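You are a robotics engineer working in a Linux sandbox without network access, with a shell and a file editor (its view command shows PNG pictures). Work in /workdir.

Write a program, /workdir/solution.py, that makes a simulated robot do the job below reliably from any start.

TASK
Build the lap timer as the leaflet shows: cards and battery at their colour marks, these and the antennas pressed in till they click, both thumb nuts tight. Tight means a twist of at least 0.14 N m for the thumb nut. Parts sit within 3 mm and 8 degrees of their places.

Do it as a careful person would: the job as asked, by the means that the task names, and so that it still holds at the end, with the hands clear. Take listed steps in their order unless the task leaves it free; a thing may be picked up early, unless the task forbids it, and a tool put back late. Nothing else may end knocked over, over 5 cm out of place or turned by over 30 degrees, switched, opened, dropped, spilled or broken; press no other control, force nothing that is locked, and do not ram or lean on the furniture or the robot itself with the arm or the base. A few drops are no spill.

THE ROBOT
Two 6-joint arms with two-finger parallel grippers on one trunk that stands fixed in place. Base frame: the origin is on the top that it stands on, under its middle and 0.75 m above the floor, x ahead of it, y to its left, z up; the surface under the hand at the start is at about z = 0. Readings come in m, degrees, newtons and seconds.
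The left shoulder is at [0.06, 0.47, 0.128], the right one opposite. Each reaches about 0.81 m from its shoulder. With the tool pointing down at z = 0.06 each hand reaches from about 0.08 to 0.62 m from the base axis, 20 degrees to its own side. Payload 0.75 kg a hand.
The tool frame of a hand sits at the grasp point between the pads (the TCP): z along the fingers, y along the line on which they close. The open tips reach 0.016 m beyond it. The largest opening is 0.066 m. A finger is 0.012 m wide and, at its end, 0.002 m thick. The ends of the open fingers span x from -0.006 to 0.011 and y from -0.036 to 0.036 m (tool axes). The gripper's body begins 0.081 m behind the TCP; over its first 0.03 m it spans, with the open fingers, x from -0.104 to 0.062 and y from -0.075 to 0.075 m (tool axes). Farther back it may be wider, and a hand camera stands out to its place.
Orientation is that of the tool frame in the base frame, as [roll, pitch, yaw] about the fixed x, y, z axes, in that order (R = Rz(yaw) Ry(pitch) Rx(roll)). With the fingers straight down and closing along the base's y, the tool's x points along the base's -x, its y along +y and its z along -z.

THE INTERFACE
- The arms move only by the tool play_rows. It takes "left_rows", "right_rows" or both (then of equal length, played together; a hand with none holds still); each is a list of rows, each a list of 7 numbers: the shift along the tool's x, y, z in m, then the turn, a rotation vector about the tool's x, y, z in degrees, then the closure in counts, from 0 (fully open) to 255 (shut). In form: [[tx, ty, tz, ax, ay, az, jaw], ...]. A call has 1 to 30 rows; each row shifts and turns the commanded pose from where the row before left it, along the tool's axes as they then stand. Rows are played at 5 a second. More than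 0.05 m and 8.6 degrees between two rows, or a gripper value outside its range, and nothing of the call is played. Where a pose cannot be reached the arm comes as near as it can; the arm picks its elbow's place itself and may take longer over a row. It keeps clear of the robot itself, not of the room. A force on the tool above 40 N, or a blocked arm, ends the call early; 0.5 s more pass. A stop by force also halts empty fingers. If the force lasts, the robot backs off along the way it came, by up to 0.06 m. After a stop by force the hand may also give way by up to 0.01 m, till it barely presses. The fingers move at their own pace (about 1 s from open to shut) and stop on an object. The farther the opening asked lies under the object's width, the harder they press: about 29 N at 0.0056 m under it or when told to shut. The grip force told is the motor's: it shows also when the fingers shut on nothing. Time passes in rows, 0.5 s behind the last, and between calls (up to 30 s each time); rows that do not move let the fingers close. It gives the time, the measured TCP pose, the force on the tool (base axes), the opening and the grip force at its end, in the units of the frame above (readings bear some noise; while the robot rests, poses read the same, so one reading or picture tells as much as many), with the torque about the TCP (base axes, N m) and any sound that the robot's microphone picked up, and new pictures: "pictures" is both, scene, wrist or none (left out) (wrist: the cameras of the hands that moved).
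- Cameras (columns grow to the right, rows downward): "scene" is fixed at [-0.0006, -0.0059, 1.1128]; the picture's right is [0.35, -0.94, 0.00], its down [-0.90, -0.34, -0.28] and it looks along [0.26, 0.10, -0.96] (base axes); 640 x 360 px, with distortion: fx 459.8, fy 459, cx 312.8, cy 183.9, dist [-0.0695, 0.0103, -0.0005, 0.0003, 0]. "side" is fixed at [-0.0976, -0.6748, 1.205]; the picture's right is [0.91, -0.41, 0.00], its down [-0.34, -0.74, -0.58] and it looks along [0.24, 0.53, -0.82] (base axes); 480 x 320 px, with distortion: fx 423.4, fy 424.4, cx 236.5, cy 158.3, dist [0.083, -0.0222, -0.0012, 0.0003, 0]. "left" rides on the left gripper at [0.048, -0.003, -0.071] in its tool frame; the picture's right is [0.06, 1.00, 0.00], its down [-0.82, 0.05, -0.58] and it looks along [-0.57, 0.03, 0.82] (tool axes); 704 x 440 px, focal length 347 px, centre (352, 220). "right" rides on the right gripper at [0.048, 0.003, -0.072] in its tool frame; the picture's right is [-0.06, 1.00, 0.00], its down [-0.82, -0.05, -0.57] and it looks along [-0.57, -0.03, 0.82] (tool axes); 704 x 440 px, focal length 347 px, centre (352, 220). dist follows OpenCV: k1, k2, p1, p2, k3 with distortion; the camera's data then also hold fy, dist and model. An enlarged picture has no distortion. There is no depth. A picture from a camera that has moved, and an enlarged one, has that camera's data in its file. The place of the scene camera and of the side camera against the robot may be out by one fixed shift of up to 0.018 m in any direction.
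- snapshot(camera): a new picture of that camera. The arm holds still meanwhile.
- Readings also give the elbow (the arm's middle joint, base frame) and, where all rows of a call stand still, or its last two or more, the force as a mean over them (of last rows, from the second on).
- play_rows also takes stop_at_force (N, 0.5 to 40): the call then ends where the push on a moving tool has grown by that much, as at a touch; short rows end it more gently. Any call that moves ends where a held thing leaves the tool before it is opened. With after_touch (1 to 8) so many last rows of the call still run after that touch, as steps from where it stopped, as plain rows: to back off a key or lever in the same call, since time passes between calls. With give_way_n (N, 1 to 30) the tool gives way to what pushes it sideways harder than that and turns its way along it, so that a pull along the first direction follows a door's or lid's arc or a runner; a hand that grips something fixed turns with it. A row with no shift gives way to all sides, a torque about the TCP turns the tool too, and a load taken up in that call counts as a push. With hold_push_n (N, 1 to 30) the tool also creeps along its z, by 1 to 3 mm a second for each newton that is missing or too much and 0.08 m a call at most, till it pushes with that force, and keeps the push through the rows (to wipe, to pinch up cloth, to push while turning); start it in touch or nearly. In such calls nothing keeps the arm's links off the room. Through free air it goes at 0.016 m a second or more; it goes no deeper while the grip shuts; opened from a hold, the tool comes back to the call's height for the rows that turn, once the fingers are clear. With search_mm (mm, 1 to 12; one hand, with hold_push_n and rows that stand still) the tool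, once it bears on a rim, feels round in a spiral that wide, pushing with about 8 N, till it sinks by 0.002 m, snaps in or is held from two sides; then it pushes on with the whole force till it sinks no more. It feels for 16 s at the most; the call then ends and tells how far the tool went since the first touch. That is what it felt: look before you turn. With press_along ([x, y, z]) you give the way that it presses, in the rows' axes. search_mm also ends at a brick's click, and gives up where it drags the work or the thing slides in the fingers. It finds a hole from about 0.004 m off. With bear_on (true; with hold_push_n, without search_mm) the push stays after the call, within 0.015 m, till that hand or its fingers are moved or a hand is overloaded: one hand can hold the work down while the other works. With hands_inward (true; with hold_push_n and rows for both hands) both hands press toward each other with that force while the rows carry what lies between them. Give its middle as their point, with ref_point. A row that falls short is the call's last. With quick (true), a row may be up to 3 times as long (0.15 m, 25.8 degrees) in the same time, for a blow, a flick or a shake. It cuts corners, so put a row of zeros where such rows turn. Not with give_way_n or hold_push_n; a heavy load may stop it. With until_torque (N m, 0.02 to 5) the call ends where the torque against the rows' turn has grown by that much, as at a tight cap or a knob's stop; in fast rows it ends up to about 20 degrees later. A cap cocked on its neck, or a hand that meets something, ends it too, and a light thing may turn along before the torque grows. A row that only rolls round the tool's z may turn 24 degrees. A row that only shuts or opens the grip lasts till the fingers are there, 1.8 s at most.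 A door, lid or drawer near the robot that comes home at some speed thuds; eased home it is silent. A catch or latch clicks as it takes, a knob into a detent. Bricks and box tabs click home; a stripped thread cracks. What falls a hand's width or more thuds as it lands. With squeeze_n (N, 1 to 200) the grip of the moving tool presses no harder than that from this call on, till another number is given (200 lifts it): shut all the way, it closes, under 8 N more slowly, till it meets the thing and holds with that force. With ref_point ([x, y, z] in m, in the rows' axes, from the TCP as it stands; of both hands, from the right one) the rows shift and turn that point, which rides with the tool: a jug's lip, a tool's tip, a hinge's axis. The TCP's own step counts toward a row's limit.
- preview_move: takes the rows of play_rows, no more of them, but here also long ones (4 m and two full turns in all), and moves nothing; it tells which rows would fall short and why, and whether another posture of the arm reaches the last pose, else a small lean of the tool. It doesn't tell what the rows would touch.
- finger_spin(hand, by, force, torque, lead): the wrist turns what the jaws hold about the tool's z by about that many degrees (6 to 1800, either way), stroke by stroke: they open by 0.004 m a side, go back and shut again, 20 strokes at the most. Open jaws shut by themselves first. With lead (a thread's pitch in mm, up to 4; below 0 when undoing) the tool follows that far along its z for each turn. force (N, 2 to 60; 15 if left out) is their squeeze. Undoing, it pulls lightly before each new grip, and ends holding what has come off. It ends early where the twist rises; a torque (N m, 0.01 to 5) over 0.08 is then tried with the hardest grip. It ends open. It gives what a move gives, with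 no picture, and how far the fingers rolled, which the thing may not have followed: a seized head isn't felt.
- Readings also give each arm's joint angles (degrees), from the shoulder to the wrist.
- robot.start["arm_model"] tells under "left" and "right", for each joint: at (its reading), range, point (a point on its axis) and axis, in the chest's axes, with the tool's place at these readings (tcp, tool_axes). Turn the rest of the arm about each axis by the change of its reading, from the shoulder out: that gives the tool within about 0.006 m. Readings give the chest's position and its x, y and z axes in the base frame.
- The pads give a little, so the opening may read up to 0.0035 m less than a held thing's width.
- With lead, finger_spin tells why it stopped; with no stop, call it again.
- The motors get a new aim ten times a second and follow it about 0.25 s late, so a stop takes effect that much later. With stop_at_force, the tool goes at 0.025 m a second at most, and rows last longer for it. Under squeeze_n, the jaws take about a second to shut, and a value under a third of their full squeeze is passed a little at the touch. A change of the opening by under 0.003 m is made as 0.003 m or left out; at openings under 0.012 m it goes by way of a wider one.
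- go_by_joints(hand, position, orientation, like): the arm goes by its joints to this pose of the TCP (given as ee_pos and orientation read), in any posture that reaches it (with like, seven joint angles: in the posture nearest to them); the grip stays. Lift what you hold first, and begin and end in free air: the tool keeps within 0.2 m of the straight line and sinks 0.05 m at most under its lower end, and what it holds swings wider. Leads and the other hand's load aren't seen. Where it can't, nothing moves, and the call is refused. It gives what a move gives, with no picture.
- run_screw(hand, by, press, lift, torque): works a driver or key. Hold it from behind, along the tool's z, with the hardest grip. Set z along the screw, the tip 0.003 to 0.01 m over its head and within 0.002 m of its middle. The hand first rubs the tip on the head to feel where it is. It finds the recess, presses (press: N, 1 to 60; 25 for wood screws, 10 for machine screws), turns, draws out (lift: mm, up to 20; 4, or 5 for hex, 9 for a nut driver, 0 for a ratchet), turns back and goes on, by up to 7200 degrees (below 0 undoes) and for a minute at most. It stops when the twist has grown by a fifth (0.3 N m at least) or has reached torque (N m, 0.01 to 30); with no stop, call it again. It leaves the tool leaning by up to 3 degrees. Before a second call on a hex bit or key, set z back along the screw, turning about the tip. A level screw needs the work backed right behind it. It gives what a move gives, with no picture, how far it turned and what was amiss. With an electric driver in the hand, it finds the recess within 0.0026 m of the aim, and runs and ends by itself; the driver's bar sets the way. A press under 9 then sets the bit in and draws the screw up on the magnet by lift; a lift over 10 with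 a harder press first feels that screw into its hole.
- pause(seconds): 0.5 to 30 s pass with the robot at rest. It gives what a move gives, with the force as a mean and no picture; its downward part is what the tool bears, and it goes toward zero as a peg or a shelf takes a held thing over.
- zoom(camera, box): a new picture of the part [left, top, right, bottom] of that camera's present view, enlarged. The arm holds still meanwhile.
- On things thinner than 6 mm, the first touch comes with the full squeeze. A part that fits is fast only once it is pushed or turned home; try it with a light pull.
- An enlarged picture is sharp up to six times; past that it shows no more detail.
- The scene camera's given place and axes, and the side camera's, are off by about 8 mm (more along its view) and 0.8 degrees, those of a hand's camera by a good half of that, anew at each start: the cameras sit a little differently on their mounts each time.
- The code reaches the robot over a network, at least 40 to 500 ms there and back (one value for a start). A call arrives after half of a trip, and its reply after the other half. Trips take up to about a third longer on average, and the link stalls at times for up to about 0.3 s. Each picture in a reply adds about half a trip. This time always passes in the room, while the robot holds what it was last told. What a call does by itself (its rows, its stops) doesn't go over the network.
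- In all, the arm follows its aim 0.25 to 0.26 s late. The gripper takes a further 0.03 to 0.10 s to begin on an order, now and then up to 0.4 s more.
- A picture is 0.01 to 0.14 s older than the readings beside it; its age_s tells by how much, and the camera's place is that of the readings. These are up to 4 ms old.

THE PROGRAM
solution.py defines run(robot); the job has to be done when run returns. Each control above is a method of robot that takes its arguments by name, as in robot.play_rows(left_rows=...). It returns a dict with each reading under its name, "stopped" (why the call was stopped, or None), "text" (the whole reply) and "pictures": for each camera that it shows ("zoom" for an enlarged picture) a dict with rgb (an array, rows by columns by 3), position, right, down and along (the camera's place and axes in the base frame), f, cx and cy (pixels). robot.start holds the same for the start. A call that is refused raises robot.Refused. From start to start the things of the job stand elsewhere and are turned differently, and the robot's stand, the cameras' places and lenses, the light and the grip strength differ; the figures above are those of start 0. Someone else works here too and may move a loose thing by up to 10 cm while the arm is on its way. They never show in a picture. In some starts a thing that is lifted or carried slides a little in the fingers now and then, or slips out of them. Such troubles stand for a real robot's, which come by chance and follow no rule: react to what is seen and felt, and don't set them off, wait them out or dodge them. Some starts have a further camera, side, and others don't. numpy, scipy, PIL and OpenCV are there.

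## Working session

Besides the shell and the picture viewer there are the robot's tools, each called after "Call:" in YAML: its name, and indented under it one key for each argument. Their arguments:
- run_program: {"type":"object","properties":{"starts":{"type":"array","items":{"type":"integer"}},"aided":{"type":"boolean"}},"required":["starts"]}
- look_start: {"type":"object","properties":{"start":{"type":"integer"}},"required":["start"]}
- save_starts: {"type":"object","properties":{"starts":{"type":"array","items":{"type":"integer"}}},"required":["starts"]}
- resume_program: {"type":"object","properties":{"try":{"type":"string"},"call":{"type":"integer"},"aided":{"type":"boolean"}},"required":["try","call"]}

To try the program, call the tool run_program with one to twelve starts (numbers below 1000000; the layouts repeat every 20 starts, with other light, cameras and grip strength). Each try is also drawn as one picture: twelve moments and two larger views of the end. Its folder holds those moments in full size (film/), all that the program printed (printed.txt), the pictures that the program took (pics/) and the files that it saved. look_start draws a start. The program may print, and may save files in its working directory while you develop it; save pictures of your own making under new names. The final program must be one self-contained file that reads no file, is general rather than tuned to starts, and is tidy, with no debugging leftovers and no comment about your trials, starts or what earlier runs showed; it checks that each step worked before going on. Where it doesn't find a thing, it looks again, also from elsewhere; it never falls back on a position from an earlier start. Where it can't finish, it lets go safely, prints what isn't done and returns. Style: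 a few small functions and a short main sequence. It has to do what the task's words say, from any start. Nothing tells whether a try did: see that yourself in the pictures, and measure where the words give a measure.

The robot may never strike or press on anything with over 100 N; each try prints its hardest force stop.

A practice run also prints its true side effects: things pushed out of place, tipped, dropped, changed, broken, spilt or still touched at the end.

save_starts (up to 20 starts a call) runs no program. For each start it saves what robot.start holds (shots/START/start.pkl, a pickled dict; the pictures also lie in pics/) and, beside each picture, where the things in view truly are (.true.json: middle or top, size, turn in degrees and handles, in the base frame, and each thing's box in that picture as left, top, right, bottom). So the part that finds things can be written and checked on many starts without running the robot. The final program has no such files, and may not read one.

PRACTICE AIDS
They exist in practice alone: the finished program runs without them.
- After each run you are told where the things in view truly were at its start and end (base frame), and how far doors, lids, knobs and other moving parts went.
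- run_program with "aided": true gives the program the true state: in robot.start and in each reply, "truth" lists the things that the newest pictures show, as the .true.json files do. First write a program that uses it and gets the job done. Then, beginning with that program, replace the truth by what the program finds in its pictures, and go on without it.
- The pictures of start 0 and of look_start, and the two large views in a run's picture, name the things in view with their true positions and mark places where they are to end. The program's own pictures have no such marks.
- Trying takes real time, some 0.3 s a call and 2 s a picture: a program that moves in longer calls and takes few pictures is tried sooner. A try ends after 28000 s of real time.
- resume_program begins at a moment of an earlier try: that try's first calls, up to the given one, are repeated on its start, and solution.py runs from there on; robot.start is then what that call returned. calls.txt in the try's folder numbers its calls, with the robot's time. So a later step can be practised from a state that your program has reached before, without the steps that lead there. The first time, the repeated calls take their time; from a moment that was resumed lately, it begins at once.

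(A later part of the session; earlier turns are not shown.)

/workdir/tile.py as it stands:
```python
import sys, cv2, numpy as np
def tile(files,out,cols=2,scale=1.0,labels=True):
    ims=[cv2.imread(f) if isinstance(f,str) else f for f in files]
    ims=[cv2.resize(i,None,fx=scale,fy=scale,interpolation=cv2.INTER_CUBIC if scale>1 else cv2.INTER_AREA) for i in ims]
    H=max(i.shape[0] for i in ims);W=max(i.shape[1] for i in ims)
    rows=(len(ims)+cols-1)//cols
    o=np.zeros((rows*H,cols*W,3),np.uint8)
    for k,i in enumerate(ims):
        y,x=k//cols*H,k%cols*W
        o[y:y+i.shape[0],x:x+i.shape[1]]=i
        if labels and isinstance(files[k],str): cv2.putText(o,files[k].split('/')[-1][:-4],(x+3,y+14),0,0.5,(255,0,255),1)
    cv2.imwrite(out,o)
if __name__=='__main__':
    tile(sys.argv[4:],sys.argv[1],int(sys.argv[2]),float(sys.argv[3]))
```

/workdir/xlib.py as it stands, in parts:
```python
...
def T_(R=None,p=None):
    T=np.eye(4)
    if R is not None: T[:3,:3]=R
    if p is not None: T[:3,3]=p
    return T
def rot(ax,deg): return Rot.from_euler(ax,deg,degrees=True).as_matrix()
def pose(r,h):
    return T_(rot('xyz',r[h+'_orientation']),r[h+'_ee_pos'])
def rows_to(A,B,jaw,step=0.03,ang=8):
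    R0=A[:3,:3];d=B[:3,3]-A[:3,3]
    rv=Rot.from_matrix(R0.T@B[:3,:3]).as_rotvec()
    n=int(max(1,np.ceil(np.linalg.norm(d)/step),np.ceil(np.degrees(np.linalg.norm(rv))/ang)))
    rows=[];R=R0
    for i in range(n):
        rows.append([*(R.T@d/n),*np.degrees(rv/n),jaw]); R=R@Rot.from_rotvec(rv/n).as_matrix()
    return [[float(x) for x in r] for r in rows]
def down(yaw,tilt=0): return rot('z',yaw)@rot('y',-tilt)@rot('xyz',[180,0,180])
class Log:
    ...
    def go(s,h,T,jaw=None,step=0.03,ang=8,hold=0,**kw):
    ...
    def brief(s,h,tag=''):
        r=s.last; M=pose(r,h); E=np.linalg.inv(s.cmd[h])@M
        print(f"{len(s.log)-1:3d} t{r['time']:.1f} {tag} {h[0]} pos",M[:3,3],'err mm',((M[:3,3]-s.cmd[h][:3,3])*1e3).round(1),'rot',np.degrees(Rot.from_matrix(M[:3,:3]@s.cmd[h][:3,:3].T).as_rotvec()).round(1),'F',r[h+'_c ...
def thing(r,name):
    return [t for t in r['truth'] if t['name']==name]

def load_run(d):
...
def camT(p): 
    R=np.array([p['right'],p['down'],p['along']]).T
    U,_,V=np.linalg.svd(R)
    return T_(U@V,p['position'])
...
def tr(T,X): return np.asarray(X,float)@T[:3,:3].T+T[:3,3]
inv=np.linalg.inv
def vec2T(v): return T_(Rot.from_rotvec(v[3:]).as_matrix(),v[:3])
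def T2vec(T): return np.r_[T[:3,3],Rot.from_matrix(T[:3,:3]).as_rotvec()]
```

View /workdir/v/a.png

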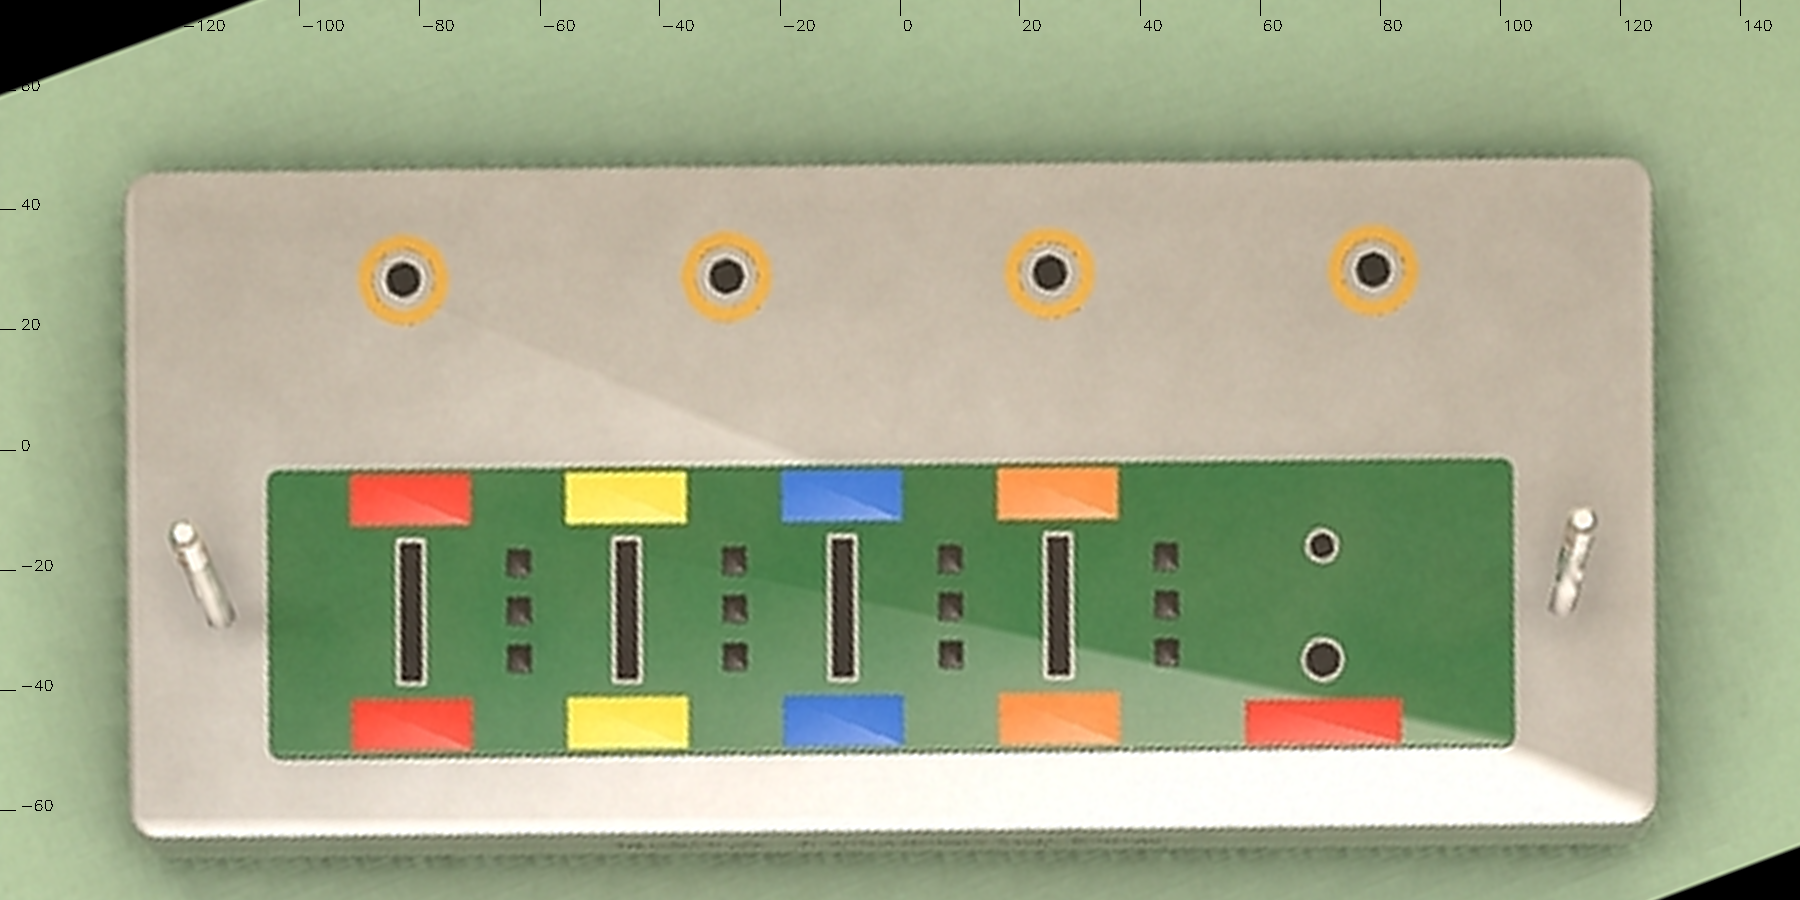

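```bash
cd /workdir
cat > xfit.py <<'E'
from xlib import *
import cv2
from scipy.spatial import ConvexHull
from scipy.ndimage import gaussian_filter1d
MM=1e-3
def ramp(x,lo,hi): return np.clip((x-lo)/(hi-lo),0,1)
HUES={'red':(3,13),'orange':(24,12),'yellow':(52,12),'blue':(220,22),'purple':(278,25),'brass':(38,14),'green':(125,40)}
def likeness(rgb,name):
    hsv=cv2.cvtColor(np.ascontiguousarray(rgb,np.float32).reshape(1,-1,3),cv2.COLOR_RGB2HSV).reshape(rgb.shape)
    h,s,v=hsv[...,0],hsv[...,1],hsv[...,2]
    if name=='any': return np.ones_like(h)
    if name=='dark': return ramp(v,0.55,0.4)*ramp(s*v,0.16,0.1)
    if name=='pale': return ramp(v,0.4,0.55)*ramp(s,0.3,0.2)
    mid,w=HUES[name]
    return ramp(abs((h-mid+180)%360-180),w+6,w-2)*ramp(s,0.22,0.38)*ramp(v,0.15,0.3)
def rect(x,y,z,w,h,colour,step=2.0,gap=0.8):
    X=[];N=[]
    for (nx,ny,a,b) in((1,0,w,h),(-1,0,w,h),(0,1,h,w),(0,-1,h,w)):
        for t in np.linspace(-b/2+gap,b/2-gap,max(2,int(b/step))):
            X.append([x+nx*a/2-ny*t,y+ny*a/2+nx*t,z]);N.append([nx,ny,0])
    return dict(X=np.array(X)*MM,N=np.array(N,float),up=np.array([0,0,1.]),colour=colour)
def ring(x,y,z,d,colour,n=16):
    a=np.arange(n)*2*np.pi/n; N=np.c_[np.cos(a),np.sin(a),0*a]
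    return dict(X=(N*d/2+[x,y,z])*MM,N=N,up=np.array([0,0,1.]),colour=colour)
def solid(V,colour):
    V=np.asarray(V,float)*MM; H=ConvexHull(V)
    return dict(V=V[H.vertices],planes=np.unique(H.equations.round(6),axis=0),colour=colour)
def box(lo,hi,r=0.):
    lo,hi=np.array(lo,float),np.array(hi,float)
    C=np.array([[x,y,z] for x in(-1,1) for y in(-1,1) for z in(-1,1)])
    if not r: return (lo+hi)/2+C*(hi-lo)/2
    D=np.array([[1,0,0],[0,1,0],[0,0,1],[1,1,0],[1,0,1],[0,1,1],[1,1,1],[2,1,0],[1,2,0],[2,0,1],[1,0,2],[0,2,1],[0,1,2]],float); D/=np.linalg.norm(D,axis=1)[:,None]
    return ((lo+hi)/2+C[:,None]*((hi-lo)/2-r+r*D)).reshape(-1,3)
def lathe(x,y,profile,n=32):
    a=np.arange(n)*2*np.pi/n
    return np.vstack([np.c_[x+r*np.cos(a),y+r*np.sin(a),np.full(n,z)] for r,z in profile])
def hidden(eye,X,planes,grow):
    d=(X-eye)@planes[:,:3].T; e=planes[:,:3]@eye+planes[:,3]-grow
    t=-e/np.where(abs(d)<1e-12,1e-12,d)
    t0=np.where(d<0,t,0).max(1); t1=np.where(d>=0,t,1).min(1)
    return t0<t1
def pix(p,Y): return Y[...,:2]/np.maximum(Y[...,2:],1e-3)*p['f']+[p['cx']-.5,p['cy']-.5]
def samples(p,model,T,blockers=()):
    """T: object in camera"""
    eye=inv(T)[:3,3]; out=[]
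    for k,f in enumerate(model):
        if f['colour'] is None: continue
        if 'V' in f:
            Y=tr(T,f['V'])
            if Y[:,2].min()<0.005: continue
            uv=pix(p,Y); h=cv2.convexHull(uv.astype(np.float32),returnPoints=False)[:,0]; h=np.r_[h,h[0]]
            seg=np.diff(uv[h],axis=0); s=np.r_[0,np.cumsum(np.linalg.norm(seg,axis=1))]
            t=np.linspace(0,s[-1],int(np.clip(s[-1]/4,12,120)),endpoint=False)+1e-6
            i=np.searchsorted(s,t)-1; a=((t-s[i])/(s[i+1]-s[i]))[:,None]
            X=f['V'][h[i]]*(1-a)+f['V'][h[i+1]]*a
            n=seg[i][:,::-1]*[1,-1]
            n*=np.sign(((pix(p,tr(T,X))-uv.mean(0))*n).sum(1))[:,None]
        else:
            X=f['X']; ray=eye-X
            ok=ray@f['up']>0.2*np.linalg.norm(ray,axis=1); X=X[ok]; N=f['N'][ok]
            if not len(X): continue
            u0=pix(p,tr(T,X)); n=(pix(p,tr(T,X+1e-4*np.cross(f['up'],N)))-u0)[:,::-1]*[1,-1]
            n*=np.sign(((pix(p,tr(T,X+1e-4*N))-u0)*n).sum(1))[:,None]
        n/=np.linalg.norm(n,axis=1)[:,None]+1e-12
        Y=tr(T,X); uv=pix(p,Y); H,W=p['rgb'].shape[:2]
        ok=(uv>3).all(1)&(uv<[W-4,H-4]).all(1)&(Y[:,2]>0.01)
        for j,g in enumerate(model):
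            if j!=k and 'V' in g: ok&=~hidden(eye,X,g['planes'],-0.0002)
        for Tb,planes in blockers:
            ok&=~hidden(inv(Tb)[:3,3],tr(inv(Tb),Y),planes,0.001)
        out.append((X[ok],n[ok],np.full(ok.sum(),k)))
    return [np.concatenate(a) for a in zip(*out)]
def find_edges(p,model,uv,n,k,reach):
    if 'img' not in p: p['img']=p['rgb'].astype(np.float32)/255
    t=np.arange(-reach-4,reach+4.01,0.5)
    prof=0
    for s in(-1,0,1):
        g=(uv[:,None]+t[:,None]*n[:,None]+s*(n[:,::-1]*[1,-1])[:,None]).astype(np.float32)
        prof=prof+cv2.remap(p['img'],g[...,0],g[...,1],cv2.INTER_LINEAR,borderMode=cv2.BORDER_REPLICATE)/3
    grad=np.linalg.norm(gaussian_filter1d(prof,1.4,axis=1,order=1),axis=2)*2
    like=np.zeros(grad.shape)
    cols=np.array([f['colour'] or '' for f in model])[k]
    for c in set(cols): 
        m=cols==c; l=likeness(prof[m],c)
        like[m]=1 if c=='any' else np.roll(l,4,1)*(1-0.85*np.roll(l,-4,1))
    peak=(grad>=np.roll(grad,1,1))&(grad>np.roll(grad,-1,1))&(abs(t)<=reach)
    score=peak*like*grad/(grad+0.06)*np.exp(-0.5*(t/reach)**2)
    i=score.argmax(1).clip(1,len(t)-2); r=np.arange(len(i))
    a,b,c=grad[r,i-1],grad[r,i],grad[r,i+1]
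    off=t[i]+0.25*(a-c)/np.minimum(a-2*b+c,-1e-9)
    return off.clip(-reach,reach),ramp(score[r,i],0.1,0.4)
def skew_rows(p,T,X,n):
    Y=tr(T,X); g=p['f']/Y[:,2:]*np.c_[n,-(n*Y[:,:2]).sum(1)/Y[:,2]]@T[:3,:3]
    return np.c_[g,np.cross(X,g)]
def fit(p,model,T0,sig,reaches=(16,10,6,3,2),blockers=()):
    T=T0.copy(); P=np.diag(1/np.asarray(sig,float)**2)
    for reach in reaches:
        X,n,k=samples(p,model,T,blockers); uv=pix(p,tr(T,X))
        off,w=find_edges(p,model,uv,n,k,reach); goal=uv+off[:,None]*n
        for scale in(reach,reach/2,reach/4,reach/4):
            e=((goal-pix(p,tr(T,X)))*n).sum(1); J=skew_rows(p,T,X,n)
            W=w/(1+(e/scale)**2)**2/max(1,scale)**2
            H=J.T@(W[:,None]*J)+P
            T=T@vec2T(np.linalg.solve(H,J.T@(W*e)-P@T2vec(inv(T0)@T)))
    e=((goal-pix(p,tr(T,X)))*n).sum(1); good=(w>0.3)&(abs(e)<1)
    return T,dict(n=len(e),good=good.mean(),rms=np.sqrt((e[good]**2).mean()) if good.any() else 9,H=H,X=X,k=k,e=e,w=w,nrm=n,goal=goal,ok=good)
def draw(p,info,T,s=2):
    im=cv2.resize(p['rgb'][:,:,::-1],None,fx=s,fy=s,interpolation=cv2.INTER_CUBIC)
    for u,g in zip(pix(p,tr(T,info['X'])),info['ok']):
        cv2.circle(im,tuple(((u+.5)*s*16-8).astype(int)),16,(255,0,255) if g else (255,255,0),-1,cv2.LINE_AA,4)
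    return im
def base_model(z=12):
    m=[]
    for x,c in zip((-80,-44,-8,28),('red','yellow','blue','orange')):
        m+=[rect(x,-18+s*18.8,z,20,8.5,c) for s in(1,-1)]+[rect(x,-18,z,3.4,22.6,'dark')]
    m+=[rect(72,-38,z,26,7,'red'),ring(72,-8.5,z,4,'dark'),ring(72,-27.5,z,5.6,'dark'),rect(0,-18,z,208,48,'green',step=5,gap=3)]
    for x in(-81,-27,27,81): m+=[ring(x,37,z,15,'brass'),ring(x,37,z,5.6,'dark')]
    return m
E
cat > a2.py <<'E'
from xfit import *
from tile import tile
log=load_run('004'); B=T_(rot('z',-90),[0.346,0.02,0]); M=base_model()
res=[];ims=[]
for e in log[4:21]+log[43:48]:
    h=list(e['pictures'])[0]; p=e['pictures'][h]; C=camT(p)
    best=None
    for dx in(0,-.012,.012):
      for dy in(0,-.012,.012):
        T,i=fit(p,M,inv(C)@B@T_(p=[dx,dy,0]),[.02]*3+[.1]*3,(24,16,10,6,3,2))
        if best is None or i['ok'].sum()>best[1]['ok'].sum(): best=T,i
    T,i=best
    Ct=B@inv(T); Xm=inv(pose(e,h))@C; Tt=Ct@inv(Xm); Tr=pose(e,h)
    print(e['n'],h,i['n'],round(i['good'],2),round(i['rms'],2),'dp',((Tt-Tr)[:3,3]*1e3).round(1),'rot world',np.degrees(Rot.from_matrix(Tt[:3,:3]@Tr[:3,:3].T).as_rotvec()).round(1),'rot tool',np.degrees(T2vec(inv(Tr)@Tt)[3:]).round(1),e[h+'_joint angles'])
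    ims.append(draw(p,i,T,1)); res.append((e['n'],h,T))
pickle.dump(res,open('res004.pkl','wb'))
tile([ims[1],ims[5],ims[7],ims[18]],'v/a.png',2,1)
E
time python3 a2.py
```

```text
4 left 620 0.81 0.3 dp [ 4.7  3.2 -1.2] rot world [-2.   2.1 -0.3] rot tool [2.  2.1 0.3] [58.1, 30.8, 0.0, 58.2, 0.0, 91.0, 58.1]
5 left 620 0.83 0.31 dp [ 4.3  3.2 -1.3] rot world [-2.   1.8 -0. ] rot tool [2.  1.8 0. ] [58.1, 31.7, 0.0, 63.2, 0.0, 84.5, 58.1]
6 left 589 0.76 0.28 dp [ 4.2  2.5 -1.4] rot world [-1.9  1.7  0.5] rot tool [ 1.9  1.7 -0.4] [54.9, 25.1, 0.0, 80.3, -0.1, 75.3, 55.2]
7 left 620 0.8 0.31 dp [ 4.5  2.9 -0.9] rot world [-1.9  1.8 -0.2] rot tool [1.9 1.8 0.2] [60.0, 41.0, 0.0, 51.8, -0.1, 87.3, 60.0]
8 left 541 0.79 0.34 dp [ 3.9 -1.4 -1.3] rot world [-2.2  1.6  0. ] rot tool [ 2.7 -0.4  0. ] [58.3, 33.2, 0.0, 63.4, -0.2, 84.4, 13.4]
9 left 457 0.82 0.4 dp [ 0.  -4.5 -1.2] rot world [-2.4  1.4 -0. ] rot tool [ 1.4 -2.4  0. ] [58.2, 32.8, 0.0, 63.8, -0.2, 84.1, -31.8]
10 left 434 0.74 0.35 dp [-4.8 -4.6 -0.7] rot world [-2.3  1.4  0. ] rot tool [-0.6 -2.6  0. ] [58.2, 32.8, 0.0, 63.8, -0.3, 84.1, -76.7]
11 left 489 0.81 0.31 dp [-6.6 -1.4 -0.9] rot world [-2.3  2.4  0. ] rot tool [-2.3 -2.4 -0. ] [58.2, 32.8, 0.0, 63.8, -0.3, 84.2, -121.7]
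12 left 461 0.82 0.39 dp [-0.1 -4.4 -1.4] rot world [-2.5  1.3 -0. ] rot tool [ 1.3 -2.5  0.1] [58.1, 32.7, 0.0, 63.8, -0.3, 84.3, -32.7]
13 left 620 0.82 0.3 dp [ 4.1  2.7 -1.4] rot world [-1.9  1.8 -0. ] rot tool [1.9 1.8 0. ] [58.1, 32.7, 0.0, 63.8, -0.2, 84.3, 57.4]
14 left 468 0.86 0.32 dp [ 1.1  6.1 -1.1] rot world [-1.8  2.   0.1] rot tool [-0.1  2.7 -0. ] [58.0, 32.6, 0.0, 64.1, -0.1, 83.7, 102.4]
15 left 366 0.8 0.37 dp [-3.3  5.5 -1.6] rot world [-1.4  2.1  0.2] rot tool [-2.1  1.4 -0.2] [58.0, 32.6, 0.0, 64.1, -0.2, 83.7, 147.6]
16 left 620 0.57 0.36 dp [ 8.   2.2 -1.1] rot world [-2.5  2.5 -0.1] rot tool [2.2 2.5 1.1] [50.9, 45.6, 0.0, 43.1, 19.5, 106.9, 54.4]
17 left 463 0.91 0.32 dp [ 1.1  5.5 -2.9] rot world [-1.   1.7  0.4] rot tool [ 0.8  1.7 -0.8] [68.9, 23.6, 0.0, 82.6, -25.4, 67.2, 77.5]
18 left 287 0.88 0.52 dp [ 2.1 -2.1  2.1] rot world [-2.9  0.1  0.7] rot tool [-0.3 -2.9 -0.7] [52.2, 18.1, 0.0, 89.9, 18.7, 53.5, -46.8]Traceback (most recent call last):
  File "/workdir/a2.py", line 10, in <module>
    T,i=fit(p,M,inv(C)@B@T_(p=[dx,dy,0]),[.02]*3+[.1]*3,(24,16,10,6,3,2))
        ~~~^^^^^^^^^^^^^^^^^^^^^^^^^^^^^^^^^^^^^^^^^^^^^^^^^^^^^^^^^^^^^^
  File "/workdir/xfit.py", line 99, in fit
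    off,w=find_edges(p,model,uv,n,k,reach); goal=uv+off[:,None]*n
          ~~~~~~~~~~^^^^^^^^^^^^^^^^^^^^^^
  File "/workdir/xfit.py", line 79, in find_edges
    prof=prof+cv2.remap(p['img'],g[...,0],g[...,1],cv2.INTER_LINEAR,borderMode=cv2.BORDER_REPLICATE)/3
              ~~~~~~~~~^^^^^^^^^^^^^^^^^^^^^^^^^^^^^^^^^^^^^^^^^^^^^^^^^^^^^^^^^^^^^^^^^^^^^^^^^^^^^
cv2.error: OpenCV(4.12.0) /io/opencv/modules/imgproc/src/imgwarp.cpp:1703: error: (-215:Assertion failed) !_map1.empty() in function 'remap'


real	0m6.513s
user	0m6.411s
sys	0m0.191s
```

View /workdir/v/a.png

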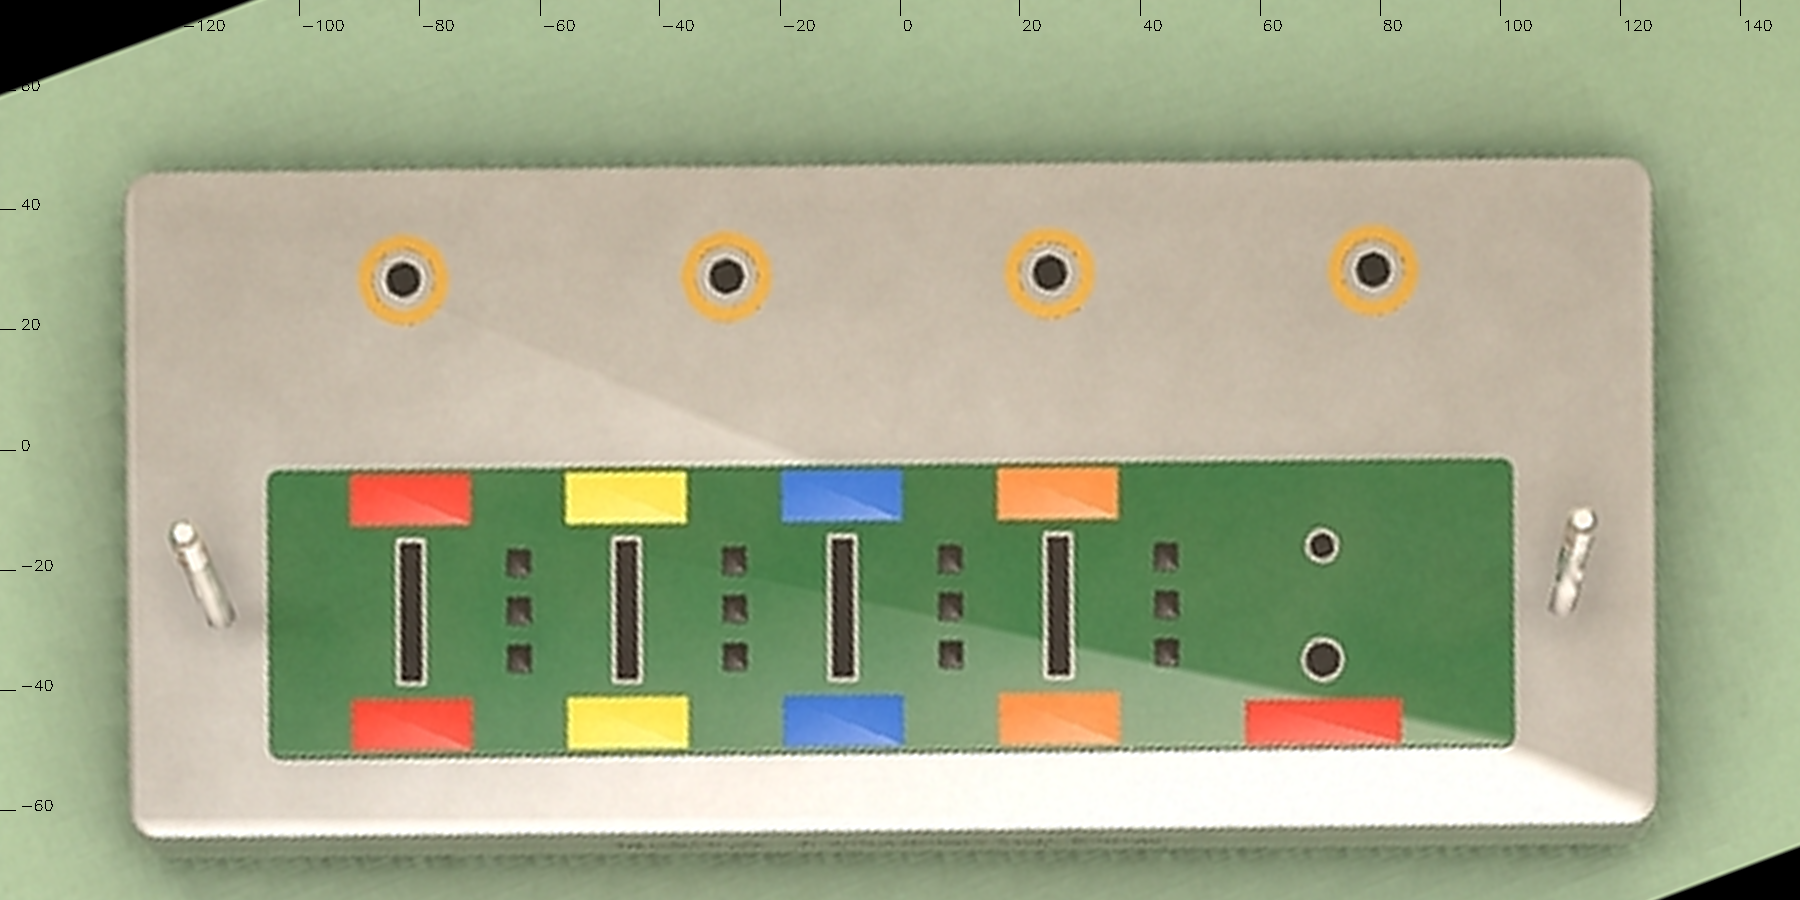

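```bash
cd /workdir; python3 - <<'E'
s=open('xfit.py').read()
s=s.replace("""        X,n,k=samples(p,model,T,blockers); uv=pix(p,tr(T,X))
""","""        got=samples(p,model,T,blockers)
        if not got or len(got[0])<6: return T,dict(n=0,good=0,rms=9,ok=np.zeros(0,bool),X=np.zeros((0,3)))
        X,n,k=got; uv=pix(p,tr(T,X))
""")
open('xfit.py','w').write(s)
E
cat >> xlib.py <<'E'
def FK(q,h):
    """q: 6 joint angles in degrees (without the fixed third)"""
    s=-1 if h=='left' else 1
    T=T_(rot('z',s*q[0]),[0.06,-s*0.47,0.128])@T_(rot('y',q[1]))@T_(rot('y',q[2]-90),[0.06,0,0.3])@T_(rot('x',s*q[3]))@T_(rot('y',q[4]),[0.3,0,0])@T_(rot('x',s*q[5]))
    return T@T_(np.array([[0,0,1],[0,1,0],[-1,0,0.]]),[0.1997,0,0])
def Q(e,h): return np.delete(np.array(e[h+'_joint angles']),2)
E
cat > a3.py <<'E'
from xfit import *
log=load_run('004')
for n in (0,4,16,17,19,29,38,44,46):
    for h in('left','right'):
        E=inv(FK(Q(log[n],h),h))@pose(log[n],h); print(n,h,(T2vec(E)*[1e3,1e3,1e3,57.3,57.3,57.3]).round(2))
E
python3 a3.py; python3 a2.py | tail -7
```

```text
0 left [ 0.5  -0.01 -0.22  0.01 -0.02  0.01]
0 right [ 0.4  -0.37 -0.09  0.01 -0.08  0.1 ]
4 left [-0.28  0.72  0.1  -0.1  -0.1  -0.1 ]
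4 right [ 0.41 -0.08  0.07  0.06 -0.05  0.09]
16 left [ 0.04  0.13 -0.36  0.08 -0.02  0.01]
16 right [ 0.52  0.11 -0.   -0.04 -0.05 -0.01]
17 left [-0.21  0.74 -0.11 -0.03 -0.01  0.01]
17 right [ 0.52  0.11 -0.1  -0.04 -0.05 -0.01]
19 left [-0.22 -0.65 -0.36  0.08 -0.06 -0.01]
19 right [ 0.62  0.11 -0.1  -0.04 -0.05 -0.01]
29 left [ 0.12  0.45 -0.54 -0.02 -0.07 -0.15]
29 right [ 0.13 -0.04  0.01 -0.04 -0.15  0.09]
38 left [-0.03 -0.02  0.25 -0.   -0.06 -0.05]
38 right [ 0.15 -0.37 -0.31  0.   -0.03 -0.01]
44 left [ 0.47 -0.02  0.47 -0.    0.04 -0.05]
44 right [ 0.01 -0.31 -0.8   0.09 -0.1   0.09]
46 left [ 0.25 -0.25 -0.05 -0.02 -0.06 -0.05]
46 right [-0.17  0.29 -1.02  0.02 -0.1   0.07]
19 left 17 0.06 0.02 dp [-19.2  12.6   0.3] rot world [-0.  -0.1 -0.8] rot tool [ 0.4 -0.   0.7] [56.8, 30.4, 0.0, 73.2, 23.6, 49.3, -44.6]
20 left 620 0.83 0.3 dp [ 4.   2.9 -1.4] rot world [-1.9  1.8  0. ] rot tool [ 2.   1.8 -0. ] [58.2, 31.4, 0.0, 64.8, -0.4, 83.9, 57.5]
43 right 580 0.79 0.38 dp [  5.7  -3.9 -13.5] rot world [-0.8  0.7 -4.3] rot tool [0.8 0.8 4.3] [60.3, 42.7, 0.0, 43.3, -0.3, 94.4, 60.0]
44 right 549 0.78 0.41 dp [  3.7  -1.8 -13.6] rot world [-0.5  0.5 -4.3] rot tool [-0.3  0.7  4.3] [60.3, 42.7, 0.0, 45.3, -0.1, 93.2, 0.5]
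45 right 515 0.68 0.37 dp [  1.7  -1.7 -13.9] rot world [-0.5  1.2 -4.2] rot tool [-1.4 -0.2  4.2] [60.3, 42.5, 0.0, 45.6, -0.4, 93.1, -59.5]
46 right 440 0.79 0.43 dp [  4.8  -0.6 -13.9] rot world [ 0.5  1.5 -4.1] rot tool [-0.1  0.4  4.3] [59.8, 26.0, 0.0, 76.1, -0.1, 59.3, -0.3]
47 right 385 0.76 0.39 dp [  5.4  -5.7 -13.3] rot world [-1.   1.  -4.4] rot tool [1.4 0.1 4.4] [60.5, 41.3, 0.0, 45.6, -0.3, 93.1, 99.7]
```

```bash
cd /workdir; cat > solution.py <<'E'
import sys; sys.path.insert(0,'/workdir')
from xlib import *
from scipy.optimize import least_squares
def run(robot):
    L=Log(robot); rng=np.random.default_rng(1)
    b=thing(robot.start,'timer base')[0]; c=np.array(b['centre'])*[1,1,0]
    X=T_(np.array([[0,-.817,-.574],[1,0,0],[0,-.574,.818]]),[0.048,0,-0.071])
    L.go('right',T_(down(0),[0.25,-0.42,0.25]))
    L.go('left',T_(down(0),[0.25,0.42,0.25]),pictures='scene')
    for h,s in(('left',1),('right',-1)):
        for j in (0,80,160,255,0):
            L.go(h,L.cmd[h],jaw=j,hold=6,pictures='wrist'); L.brief(h)
        n=0
        while n<26:
            T=T_(down(rng.uniform(-120,120)-s*50,rng.uniform(-25,35))@rot('x',rng.uniform(-25,25)),[rng.uniform(0.15,0.37),s*rng.uniform(-0.08,0.25),rng.uniform(0.11,0.25)])
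            Y=tr(inv(T@X),c)
            if abs(Y[0]/Y[2])>0.35 or not -0.5<Y[1]/Y[2]<-0.1 or Y[2]>0.33: continue
            w=tr(T,[0,0,-0.2]); 
            if np.linalg.norm(w-[0.06,s*.47,.128])>0.59 or w[0]>0.4 or np.hypot(w[0],w[1])<0.22: continue
            rows=rows_to(L.cmd[h],T,0)
            if len(rows)>26: continue
            t=robot.preview_move(**{h+'_rows':rows})['text']
            if 'short' in t: continue
            L.go(h,T,hold=2,pictures='wrist'); n+=1
        L.go(h,T_(down(0),[0.25,s*0.42,0.25]))
    print(t)
E
```

```text
(no output)
```

Call:
run_program:
  starts: [0,3]
  aided: true

```text
start 0: the program ran to its end; ended at 198 s after 121 calls; force stops 0; side effects: none; picture: runs/005_start0/film.png
truly, at the start (base frame, m): timer base middle [0.346, 0.02, 0.031], turned -90.0 degrees; timer cover middle [0.461, 0.395, 0.02], turned 115.0 degrees; receiver card middle [0.265, 0.308, 0.025], turned -159.0 degrees; receiver card middle [0.238, 0.379, 0.025], turned -159.0 degrees; receiver card middle [0.279, 0.273, 0.026], turned -159.0 degrees; receiver card middle [0.251, 0.344, 0.025], turned -159.0 degrees; timer battery middle [0.203, 0.129, 0.011], turned -56.0 degrees; thumb nut middle [0.401, -0.19, 0.007], turned 154.0 degrees; thumb nut middle [0.124, -0.289, 0.007], turned 78.0 degrees; antenna middle [0.342, -0.206, 0.043], turned 177.0 degrees; antenna middle [0.34, -0.253, 0.043], turned 177.0 degrees; antenna middle [0.337, -0.301, 0.043], turned 177.0 degrees; antenna middle [0.334, -0.349, 0.043], turned 177.0 degrees; antenna holder middle [0.338, -0.277, 0.007], turned -93.0 degrees; card holder middle [0.269, 0.306, 0.007], turned -69.0 degrees; leaflet middle [0.577, 0.006, 0.133],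 turned -86.0 degrees
truly, at the end (base frame, m): timer base middle [0.346, 0.02, 0.031], turned -90.0 degrees; timer cover middle [0.461, 0.395, 0.02], turned 115.0 degrees; receiver card middle [0.265, 0.308, 0.025], turned -159.0 degrees; receiver card middle [0.238, 0.379, 0.025], turned -159.0 degrees; receiver card middle [0.279, 0.273, 0.026], turned -159.0 degrees; receiver card middle [0.251, 0.344, 0.025], turned -159.0 degrees; timer battery middle [0.203, 0.129, 0.011], turned -56.0 degrees; thumb nut middle [0.401, -0.19, 0.007], turned 154.0 degrees; thumb nut middle [0.124, -0.289, 0.007], turned 78.0 degrees; antenna middle [0.342, -0.206, 0.043], turned 177.0 degrees; antenna middle [0.34, -0.253, 0.043], turned 177.0 degrees; antenna middle [0.337, -0.301, 0.043], turned 177.0 degrees; antenna middle [0.334, -0.349, 0.043], turned 177.0 degrees; card holder middle [0.269, 0.306, 0.007], turned -69.0 degrees; antenna holder middle [0.338, -0.277, 0.007], turned -93.0 degrees; cracked boom middle [0.268, 0.691, 0.024], turned -82.0 degrees
  3 t7.3  l pos [0.248  0.4223 0.2493] err mm [-2.   2.3 -0.7] rot [-0.6 -0.1 -0.2] F [2.6, -2.2, 2.8] T [0.02, -0.06, 0.1] w 0.0661 0.2  []
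  4 t9.7  l pos [0.2481 0.4225 0.2489] err mm [-1.9  2.5 -1.1] rot [-0.6 -0.1 -0.1] F [2.9, -3.0, 1.3] T [0.05, -0.06, 0.12] w 0.0451 0.2  []
  5 t12.0  l pos [0.248  0.4226 0.2488] err mm [-2.   2.6 -1.2] rot [-0.6  0.  -0.1] F [2.9, -1.0, 1.7] T [0.01, -0.09, 0.0] w 0.0249 0.0  []
  6 t14.5  l pos [0.2478 0.4227 0.2487] err mm [-2.2  2.7 -1.3] rot [-0.6  0.  -0.1] F [1.6, -0.7, 1.1] T [0.05, -0.04, 0.04] w 0.0 22.2  []
  7 t17.3  l pos [0.2477 0.4227 0.2485] err mm [-2.3  2.7 -1.5] rot [-0.6  0.  -0.1] F [1.9, -0.9, 0.9] T [0.06, -0.09, 0.03] w 0.0661 0.0  []
 35 t103.3  r pos [ 0.2477 -0.4209  0.2465] err mm [-2.3 -0.9 -3.5] rot [ 0.8 -0.  -0. ] F [0.5, 0.0, -0.3] T [0.01, 0.02, -0.02] w 0.0661 0.1  []
 36 t105.6  r pos [ 0.248  -0.4208  0.2464] err mm [-2.  -0.8 -3.6] rot [ 0.8 -0.1  0. ] F [1.8, 1.0, 1.2] T [-0.03, 0.1, 0.0] w 0.0451 0.0  []
 37 t108.0  r pos [ 0.2476 -0.421   0.2465] err mm [-2.4 -1.  -3.5] rot [ 0.7  0.1 -0. ] F [-1.4, -0.4, -1.8] T [0.02, -0.1, -0.03] w 0.0249 0.2  []
 38 t110.5  r pos [ 0.248  -0.4208  0.2462] err mm [-2.  -0.8 -3.8] rot [ 0.8 -0.1  0. ] F [-0.2, -0.2, 2.0] T [-0.09, 0.12, -0.01] w 0.0 22.6  []
 39 t113.4  r pos [ 0.2476 -0.421   0.2463] err mm [-2.4 -1.  -3.7] rot [ 0.8 -0.  -0. ] F [-1.0, 0.8, -0.1] T [-0.08, 0.07, 0.0] w 0.0661 0.0  []
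every row is in reach

start 3: the program ran to its end; ended at 205 s after 118 calls; force stops 0; side effects: none; picture: runs/005_start3/film.png
truly, at the start (base frame, m): timer base middle [0.227, 0.052, 0.031], turned -23.0 degrees; timer cover middle [0.365, 0.319, 0.02], turned -96.0 degrees; receiver card middle [0.256, 0.305, 0.025], turned 179.0 degrees; receiver card middle [0.257, 0.381, 0.025], turned 179.0 degrees; receiver card middle [0.256, 0.268, 0.026], turned 180.0 degrees; receiver card middle [0.257, 0.344, 0.025], turned 180.0 degrees; timer battery middle [0.192, 0.219, 0.011], turned 57.0 degrees; thumb nut middle [0.265, -0.119, 0.007], turned 42.0 degrees; thumb nut middle [0.124, -0.131, 0.007], turned -134.0 degrees; antenna middle [0.378, -0.151, 0.043], turned 161.0 degrees; antenna middle [0.362, -0.197, 0.043], turned 161.0 degrees; antenna middle [0.346, -0.242, 0.043], turned 161.0 degrees; antenna middle [0.331, -0.287, 0.043], turned 161.0 degrees; antenna holder middle [0.354, -0.219, 0.007], turned -109.0 degrees; leaflet middle [0.547, 0.031, 0.133], turned -96.0 degrees; card holder middle [0.259, 0.302, 0.007], turned -90.0 degrees
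truly, at the end (base frame, m): timer base middle [0.227, 0.052, 0.031], turned -23.0 degrees; timer cover middle [0.365, 0.319, 0.02], turned -96.0 degrees; receiver card middle [0.256, 0.305, 0.025], turned 179.0 degrees; receiver card middle [0.257, 0.381, 0.025], turned 179.0 degrees; receiver card middle [0.256, 0.268, 0.026], turned 180.0 degrees; receiver card middle [0.257, 0.344, 0.025], turned 180.0 degrees; timer battery middle [0.192, 0.219, 0.011], turned 57.0 degrees; thumb nut middle [0.265, -0.119, 0.007], turned 42.0 degrees; thumb nut middle [0.124, -0.131, 0.007], turned -134.0 degrees; antenna middle [0.378, -0.151, 0.043], turned 161.0 degrees; antenna middle [0.362, -0.197, 0.043], turned 161.0 degrees; antenna middle [0.346, -0.242, 0.043], turned 161.0 degrees; antenna middle [0.331, -0.287, 0.043], turned 161.0 degrees; card holder middle [0.259, 0.302, 0.007], turned -90.0 degrees; antenna holder middle [0.354, -0.219, 0.007], turned -109.0 degrees; cracked boom middle [0.218, 0.691, 0.024], turned -82.0 degrees
  3 t7.2  l pos [0.2511 0.4193 0.248 ] err mm [ 1.1 -0.7 -2. ] rot [-0.5  0.2 -0.1] F [3.4, -2.6, 2.8] T [0.06, 0.01, 0.08] w 0.066 0.0  []
  4 t9.8  l pos [0.251  0.419  0.2481] err mm [ 1.  -1.  -1.9] rot [-0.7  0.  -0.1] F [3.0, -0.7, 2.5] T [0.07, 0.05, 0.07] w 0.0451 0.1  []
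  5 t12.3  l pos [0.2509 0.419  0.248 ] err mm [ 0.9 -1.  -2. ] rot [-0.7  0.  -0.1] F [1.0, -0.7, 1.5] T [-0.08, -0.03, 0.04] w 0.025 0.0  []
  6 t14.8  l pos [0.2509 0.4191 0.2479] err mm [ 0.9 -0.9 -2.1] rot [-0.7  0.  -0.1] F [1.1, -0.7, 1.1] T [-0.05, -0.03, 0.08] w 0.0 23.9  []
  7 t17.7  l pos [0.2508 0.4192 0.2478] err mm [ 0.8 -0.8 -2.2] rot [-0.7  0.  -0.1] F [1.4, -0.6, 1.0] T [-0.07, 0.02, 0.03] w 0.066 0.0  []
 35 t109.4  r pos [ 0.2487 -0.42    0.2491] err mm [-1.3  0.  -0.9] rot [ 1.   0.1 -0.1] F [0.6, 0.1, 0.8] T [0.03, -0.01, -0.01] w 0.066 0.0  []
 36 t111.8  r pos [ 0.249  -0.4199  0.2491] err mm [-1.   0.1 -0.9] rot [ 1.  -0.  -0.1] F [0.9, 0.4, 0.7] T [0.02, 0.09, -0.02] w 0.0451 0.2  []
 37 t114.1  r pos [ 0.2489 -0.4205  0.2492] err mm [-1.1 -0.5 -0.8] rot [ 0.8  0.1 -0.1] F [0.2, -1.7, -0.2] T [0.04, -0.06, 0.08] w 0.025 0.1  []
 38 t116.6  r pos [ 0.2495 -0.4202  0.2489] err mm [-0.5 -0.2 -1.1] rot [ 0.9 -0.2 -0.1] F [2.9, 0.2, 2.4] T [0.01, 0.07, 0.04] w 0.0 23.3  []
 39 t119.6  r pos [ 0.2487 -0.4201  0.2488] err mm [-1.3 -0.1 -1.2] rot [ 0.9 -0.  -0.1] F [1.4, 0.1, 0.7] T [0.03, 0.06, 0.05] w 0.066 0.0  []
every row is in reach
```

```bash
ls /workdir/runs
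```

```text
002_start18
003_start0
004_start0
005_start0
005_start3
```

```bash
cd /workdir; cat >> xfit.py <<'E'
def like_map(p,c):
    if 'img' not in p: p['img']=p['rgb'].astype(np.float32)/255
    if c not in p: p[c]=cv2.GaussianBlur(likeness(cv2.GaussianBlur(p['img'],(0,0),1),c),(0,0),2)
    return p[c]
def slide(p,model,T,span,blockers=()):
    got=samples(p,model,T,blockers)
    if not got or len(got[0])<6: return T
    X,n,k=got; uv=pix(p,tr(T,X)); g=np.arange(-span,span+1,3.); S=np.stack(np.meshgrid(g,g),-1).reshape(-1,1,2)
    cols=np.array([f['colour'] or '' for f in model])[k]; score=0
    for c in set(cols)-{'any'}:
        m=np.flatnonzero(cols==c)[::2]
        for s in(1,-1):
            a=(S+uv[m]-s*3*n[m]).astype(np.float32)
            score=score+s*cv2.remap(like_map(p,c),a[...,0],a[...,1],cv2.INTER_LINEAR).sum(1)
    d=S[(score*(1-0.2*(S[:,0]**2).sum(1)/span**2)).argmax(),0]
    return T_(p=[*d*tr(T,X)[:,2].mean()/p['f'],0])@T
E
cat > a2.py <<'E'
from xfit import *
from tile import tile
import sys
M=base_model(); allres={}
for name in('005_start0','005_start3'):
  log=load_run(name); b=thing(log[0],'timer base')[0]; B=T_(rot('z',b['yaw']),[*b['centre'][:2],0])
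  res=[];ims=[]
  for e in log[8:34]+log[40:66]:
    h=list(e['pictures'])[0]; p=e['pictures'][h]; C=camT(p)
    T=slide(p,M,inv(C)@B,60)
    T,i=fit(p,M,T,[.02]*3+[.1]*3,(16,10,6,3,2,2))
    if i['ok'].sum()<150 or i['good']<0.4: print(e['n'],'bad',i['n'],i['good']); ims.append(draw(p,i,T,1)); continue
    res.append(dict(n=e['n'],h=h,T=T,info=i,q=Q(e,h),tool=pose(e,h),C=C,cmd=e['cmd'][h],p={k:p[k] for k in('f','cx','cy')}))
  allres[name]=(B,res)
  if ims: tile(ims[:6],f'v/a.png',3,.7)
pickle.dump(allres,open('res005.pkl','wb'))
E
time python3 a2.py
cat > a4.py <<'E'
from xfit import *
A=pickle.load(open('res005.pkl','rb')); M=base_model()
obs=[r for B,res in A.values() for r in res]
# per-feature refinement (dx,dy,dz,dw,dh)
for j,f in enumerate(M):
    Js=[];es=[]
    c=f['X'].mean(0)
    for r in obs:
        i=r['info']; m=(i['k']==j)&(i['w']>.3)&(abs(i['e'])<2)
        if not m.any(): continue
        g=skew_rows(r['p'],r['T'],i['X'][m],i['nrm'][m])[:,:3]; d=i['X'][m]-c; ext=abs(f['X']-c).max(0)
        Js.append(np.c_[g,g[:,0]*d[:,0]/ext[0]/2,g[:,1]*d[:,1]/ext[1]/2,np.ones(m.sum())*1e3]);es.append(i['e'][m])
    J=np.vstack(Js);e=np.concatenate(es); x=np.linalg.lstsq(J,e,rcond=None)[0]
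    print(j,f['colour'],(c*1e3).round(1),(ext*2e3).round(1)[:2],'d',(x*1e3).round(2),len(e),(e-J@x).std().round(2))
E
python3 a4.py
```

```text
14 bad 620 0.1596774193548387
0 red [-80.    0.8  12. ] [20.   8.5] d [-0.02  0.06  0.22 -0.13  0.02  0.46] 1654 0.41
1 red [-80.  -36.8  12. ] [20.   8.5] d [-0.11 -0.02 -0.13 -0.16 -0.14  0.48] 1719 0.38
2 dark [-80. -18.  12.] [ 3.4 22.6] d [-0.02 -0.05  0.22 -0.24 -0.09 -0.04] 1300 0.59
3 yellow [-44.    0.8  12. ] [20.   8.5] d [-0.02 -0.13  0.14  0.12 -0.02  0.14] 2308 0.35
4 yellow [-44.  -36.8  12. ] [20.   8.5] d [-0.05  0.03 -0.14 -0.11 -0.19  0.35] 2195 0.31
5 dark [-44. -18.  12.] [ 3.4 22.6] d [-0.04 -0.08  0.18 -0.08  0.1  -0.18] 1679 0.52
6 blue [-8.   0.8 12. ] [20.   8.5] d [-0.    0.07  0.36 -0.42 -0.05  0.51] 2854 0.42
7 blue [ -8.  -36.8  12. ] [20.   8.5] d [-0.03 -0.12 -0.   -0.27 -0.12  0.4 ] 2590 0.42
8 dark [ -8. -18.  12.] [ 3.4 22.6] d [-0.03 -0.07  0.18  0.05  0.29 -0.34] 2211 0.43
9 orange [28.   0.8 12. ] [20.   8.5] d [ 0.01 -0.09  0.44 -0.52 -0.34  0.68] 2754 0.47
10 orange [ 28.  -36.8  12. ] [20.   8.5] d [ 0.02 -0.07  0.04 -0.18 -0.24  0.44] 2624 0.41
11 dark [ 28. -18.  12.] [ 3.4 22.6] d [ 0.02 -0.13  0.27  0.12  0.47 -0.43] 2274 0.43
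12 red [ 72. -38.  12.] [26.  7.] d [0.06 0.06 0.09 0.1  0.72 0.24] 2751 0.43
13 dark [72.  -8.5 12. ] [4. 4.] d [-0.03 -0.14  0.59 -0.56 -0.38 -0.25] 1364 0.51
14 dark [ 72.  -27.5  12. ] [5.6 5.6] d [ 0.01 -0.1   0.38 -0.1  -0.1  -0.41] 1329 0.53
15 green [  0. -18.  12.] [208.  48.] d [ 0.03 -0.12 -0.18 -0.19 -0.22  0.08] 4002 0.43
16 brass [-81.  37.  12.] [15. 15.] d [ 0.14  0.48 -0.52 -0.56 -0.57  0.4 ] 769 0.36
17 dark [-81.  37.  12.] [5.6 5.6] d [ 0.13  0.42 -0.25  0.25  0.42 -0.63] 825 0.38
18 brass [-27.  37.  12.] [15. 15.] d [ 0.06  0.58 -0.66 -0.87 -0.79  0.57] 992 0.28
19 dark [-27.  37.  12.] [5.6 5.6] d [ 0.04  0.57 -0.37  0.3   0.5  -0.64] 1187 0.34
20 brass [27. 37. 12.] [15. 15.] d [-0.06  0.57 -0.64 -0.91 -0.83  0.6 ] 1227 0.33
21 dark [27. 37. 12.] [5.6 5.6] d [-0.02  0.55 -0.35  0.04  0.25 -0.46] 1398 0.34
22 brass [81. 37. 12.] [15. 15.] d [-0.1   0.45 -0.42 -0.99 -0.96  0.65] 1194 0.36
23 dark [81. 37. 12.] [5.6 5.6] d [-0.1   0.45 -0.11 -0.    0.24 -0.45] 1242 0.38
real	0m15.026s
user	0m13.178s
sys	0m1.736s
```

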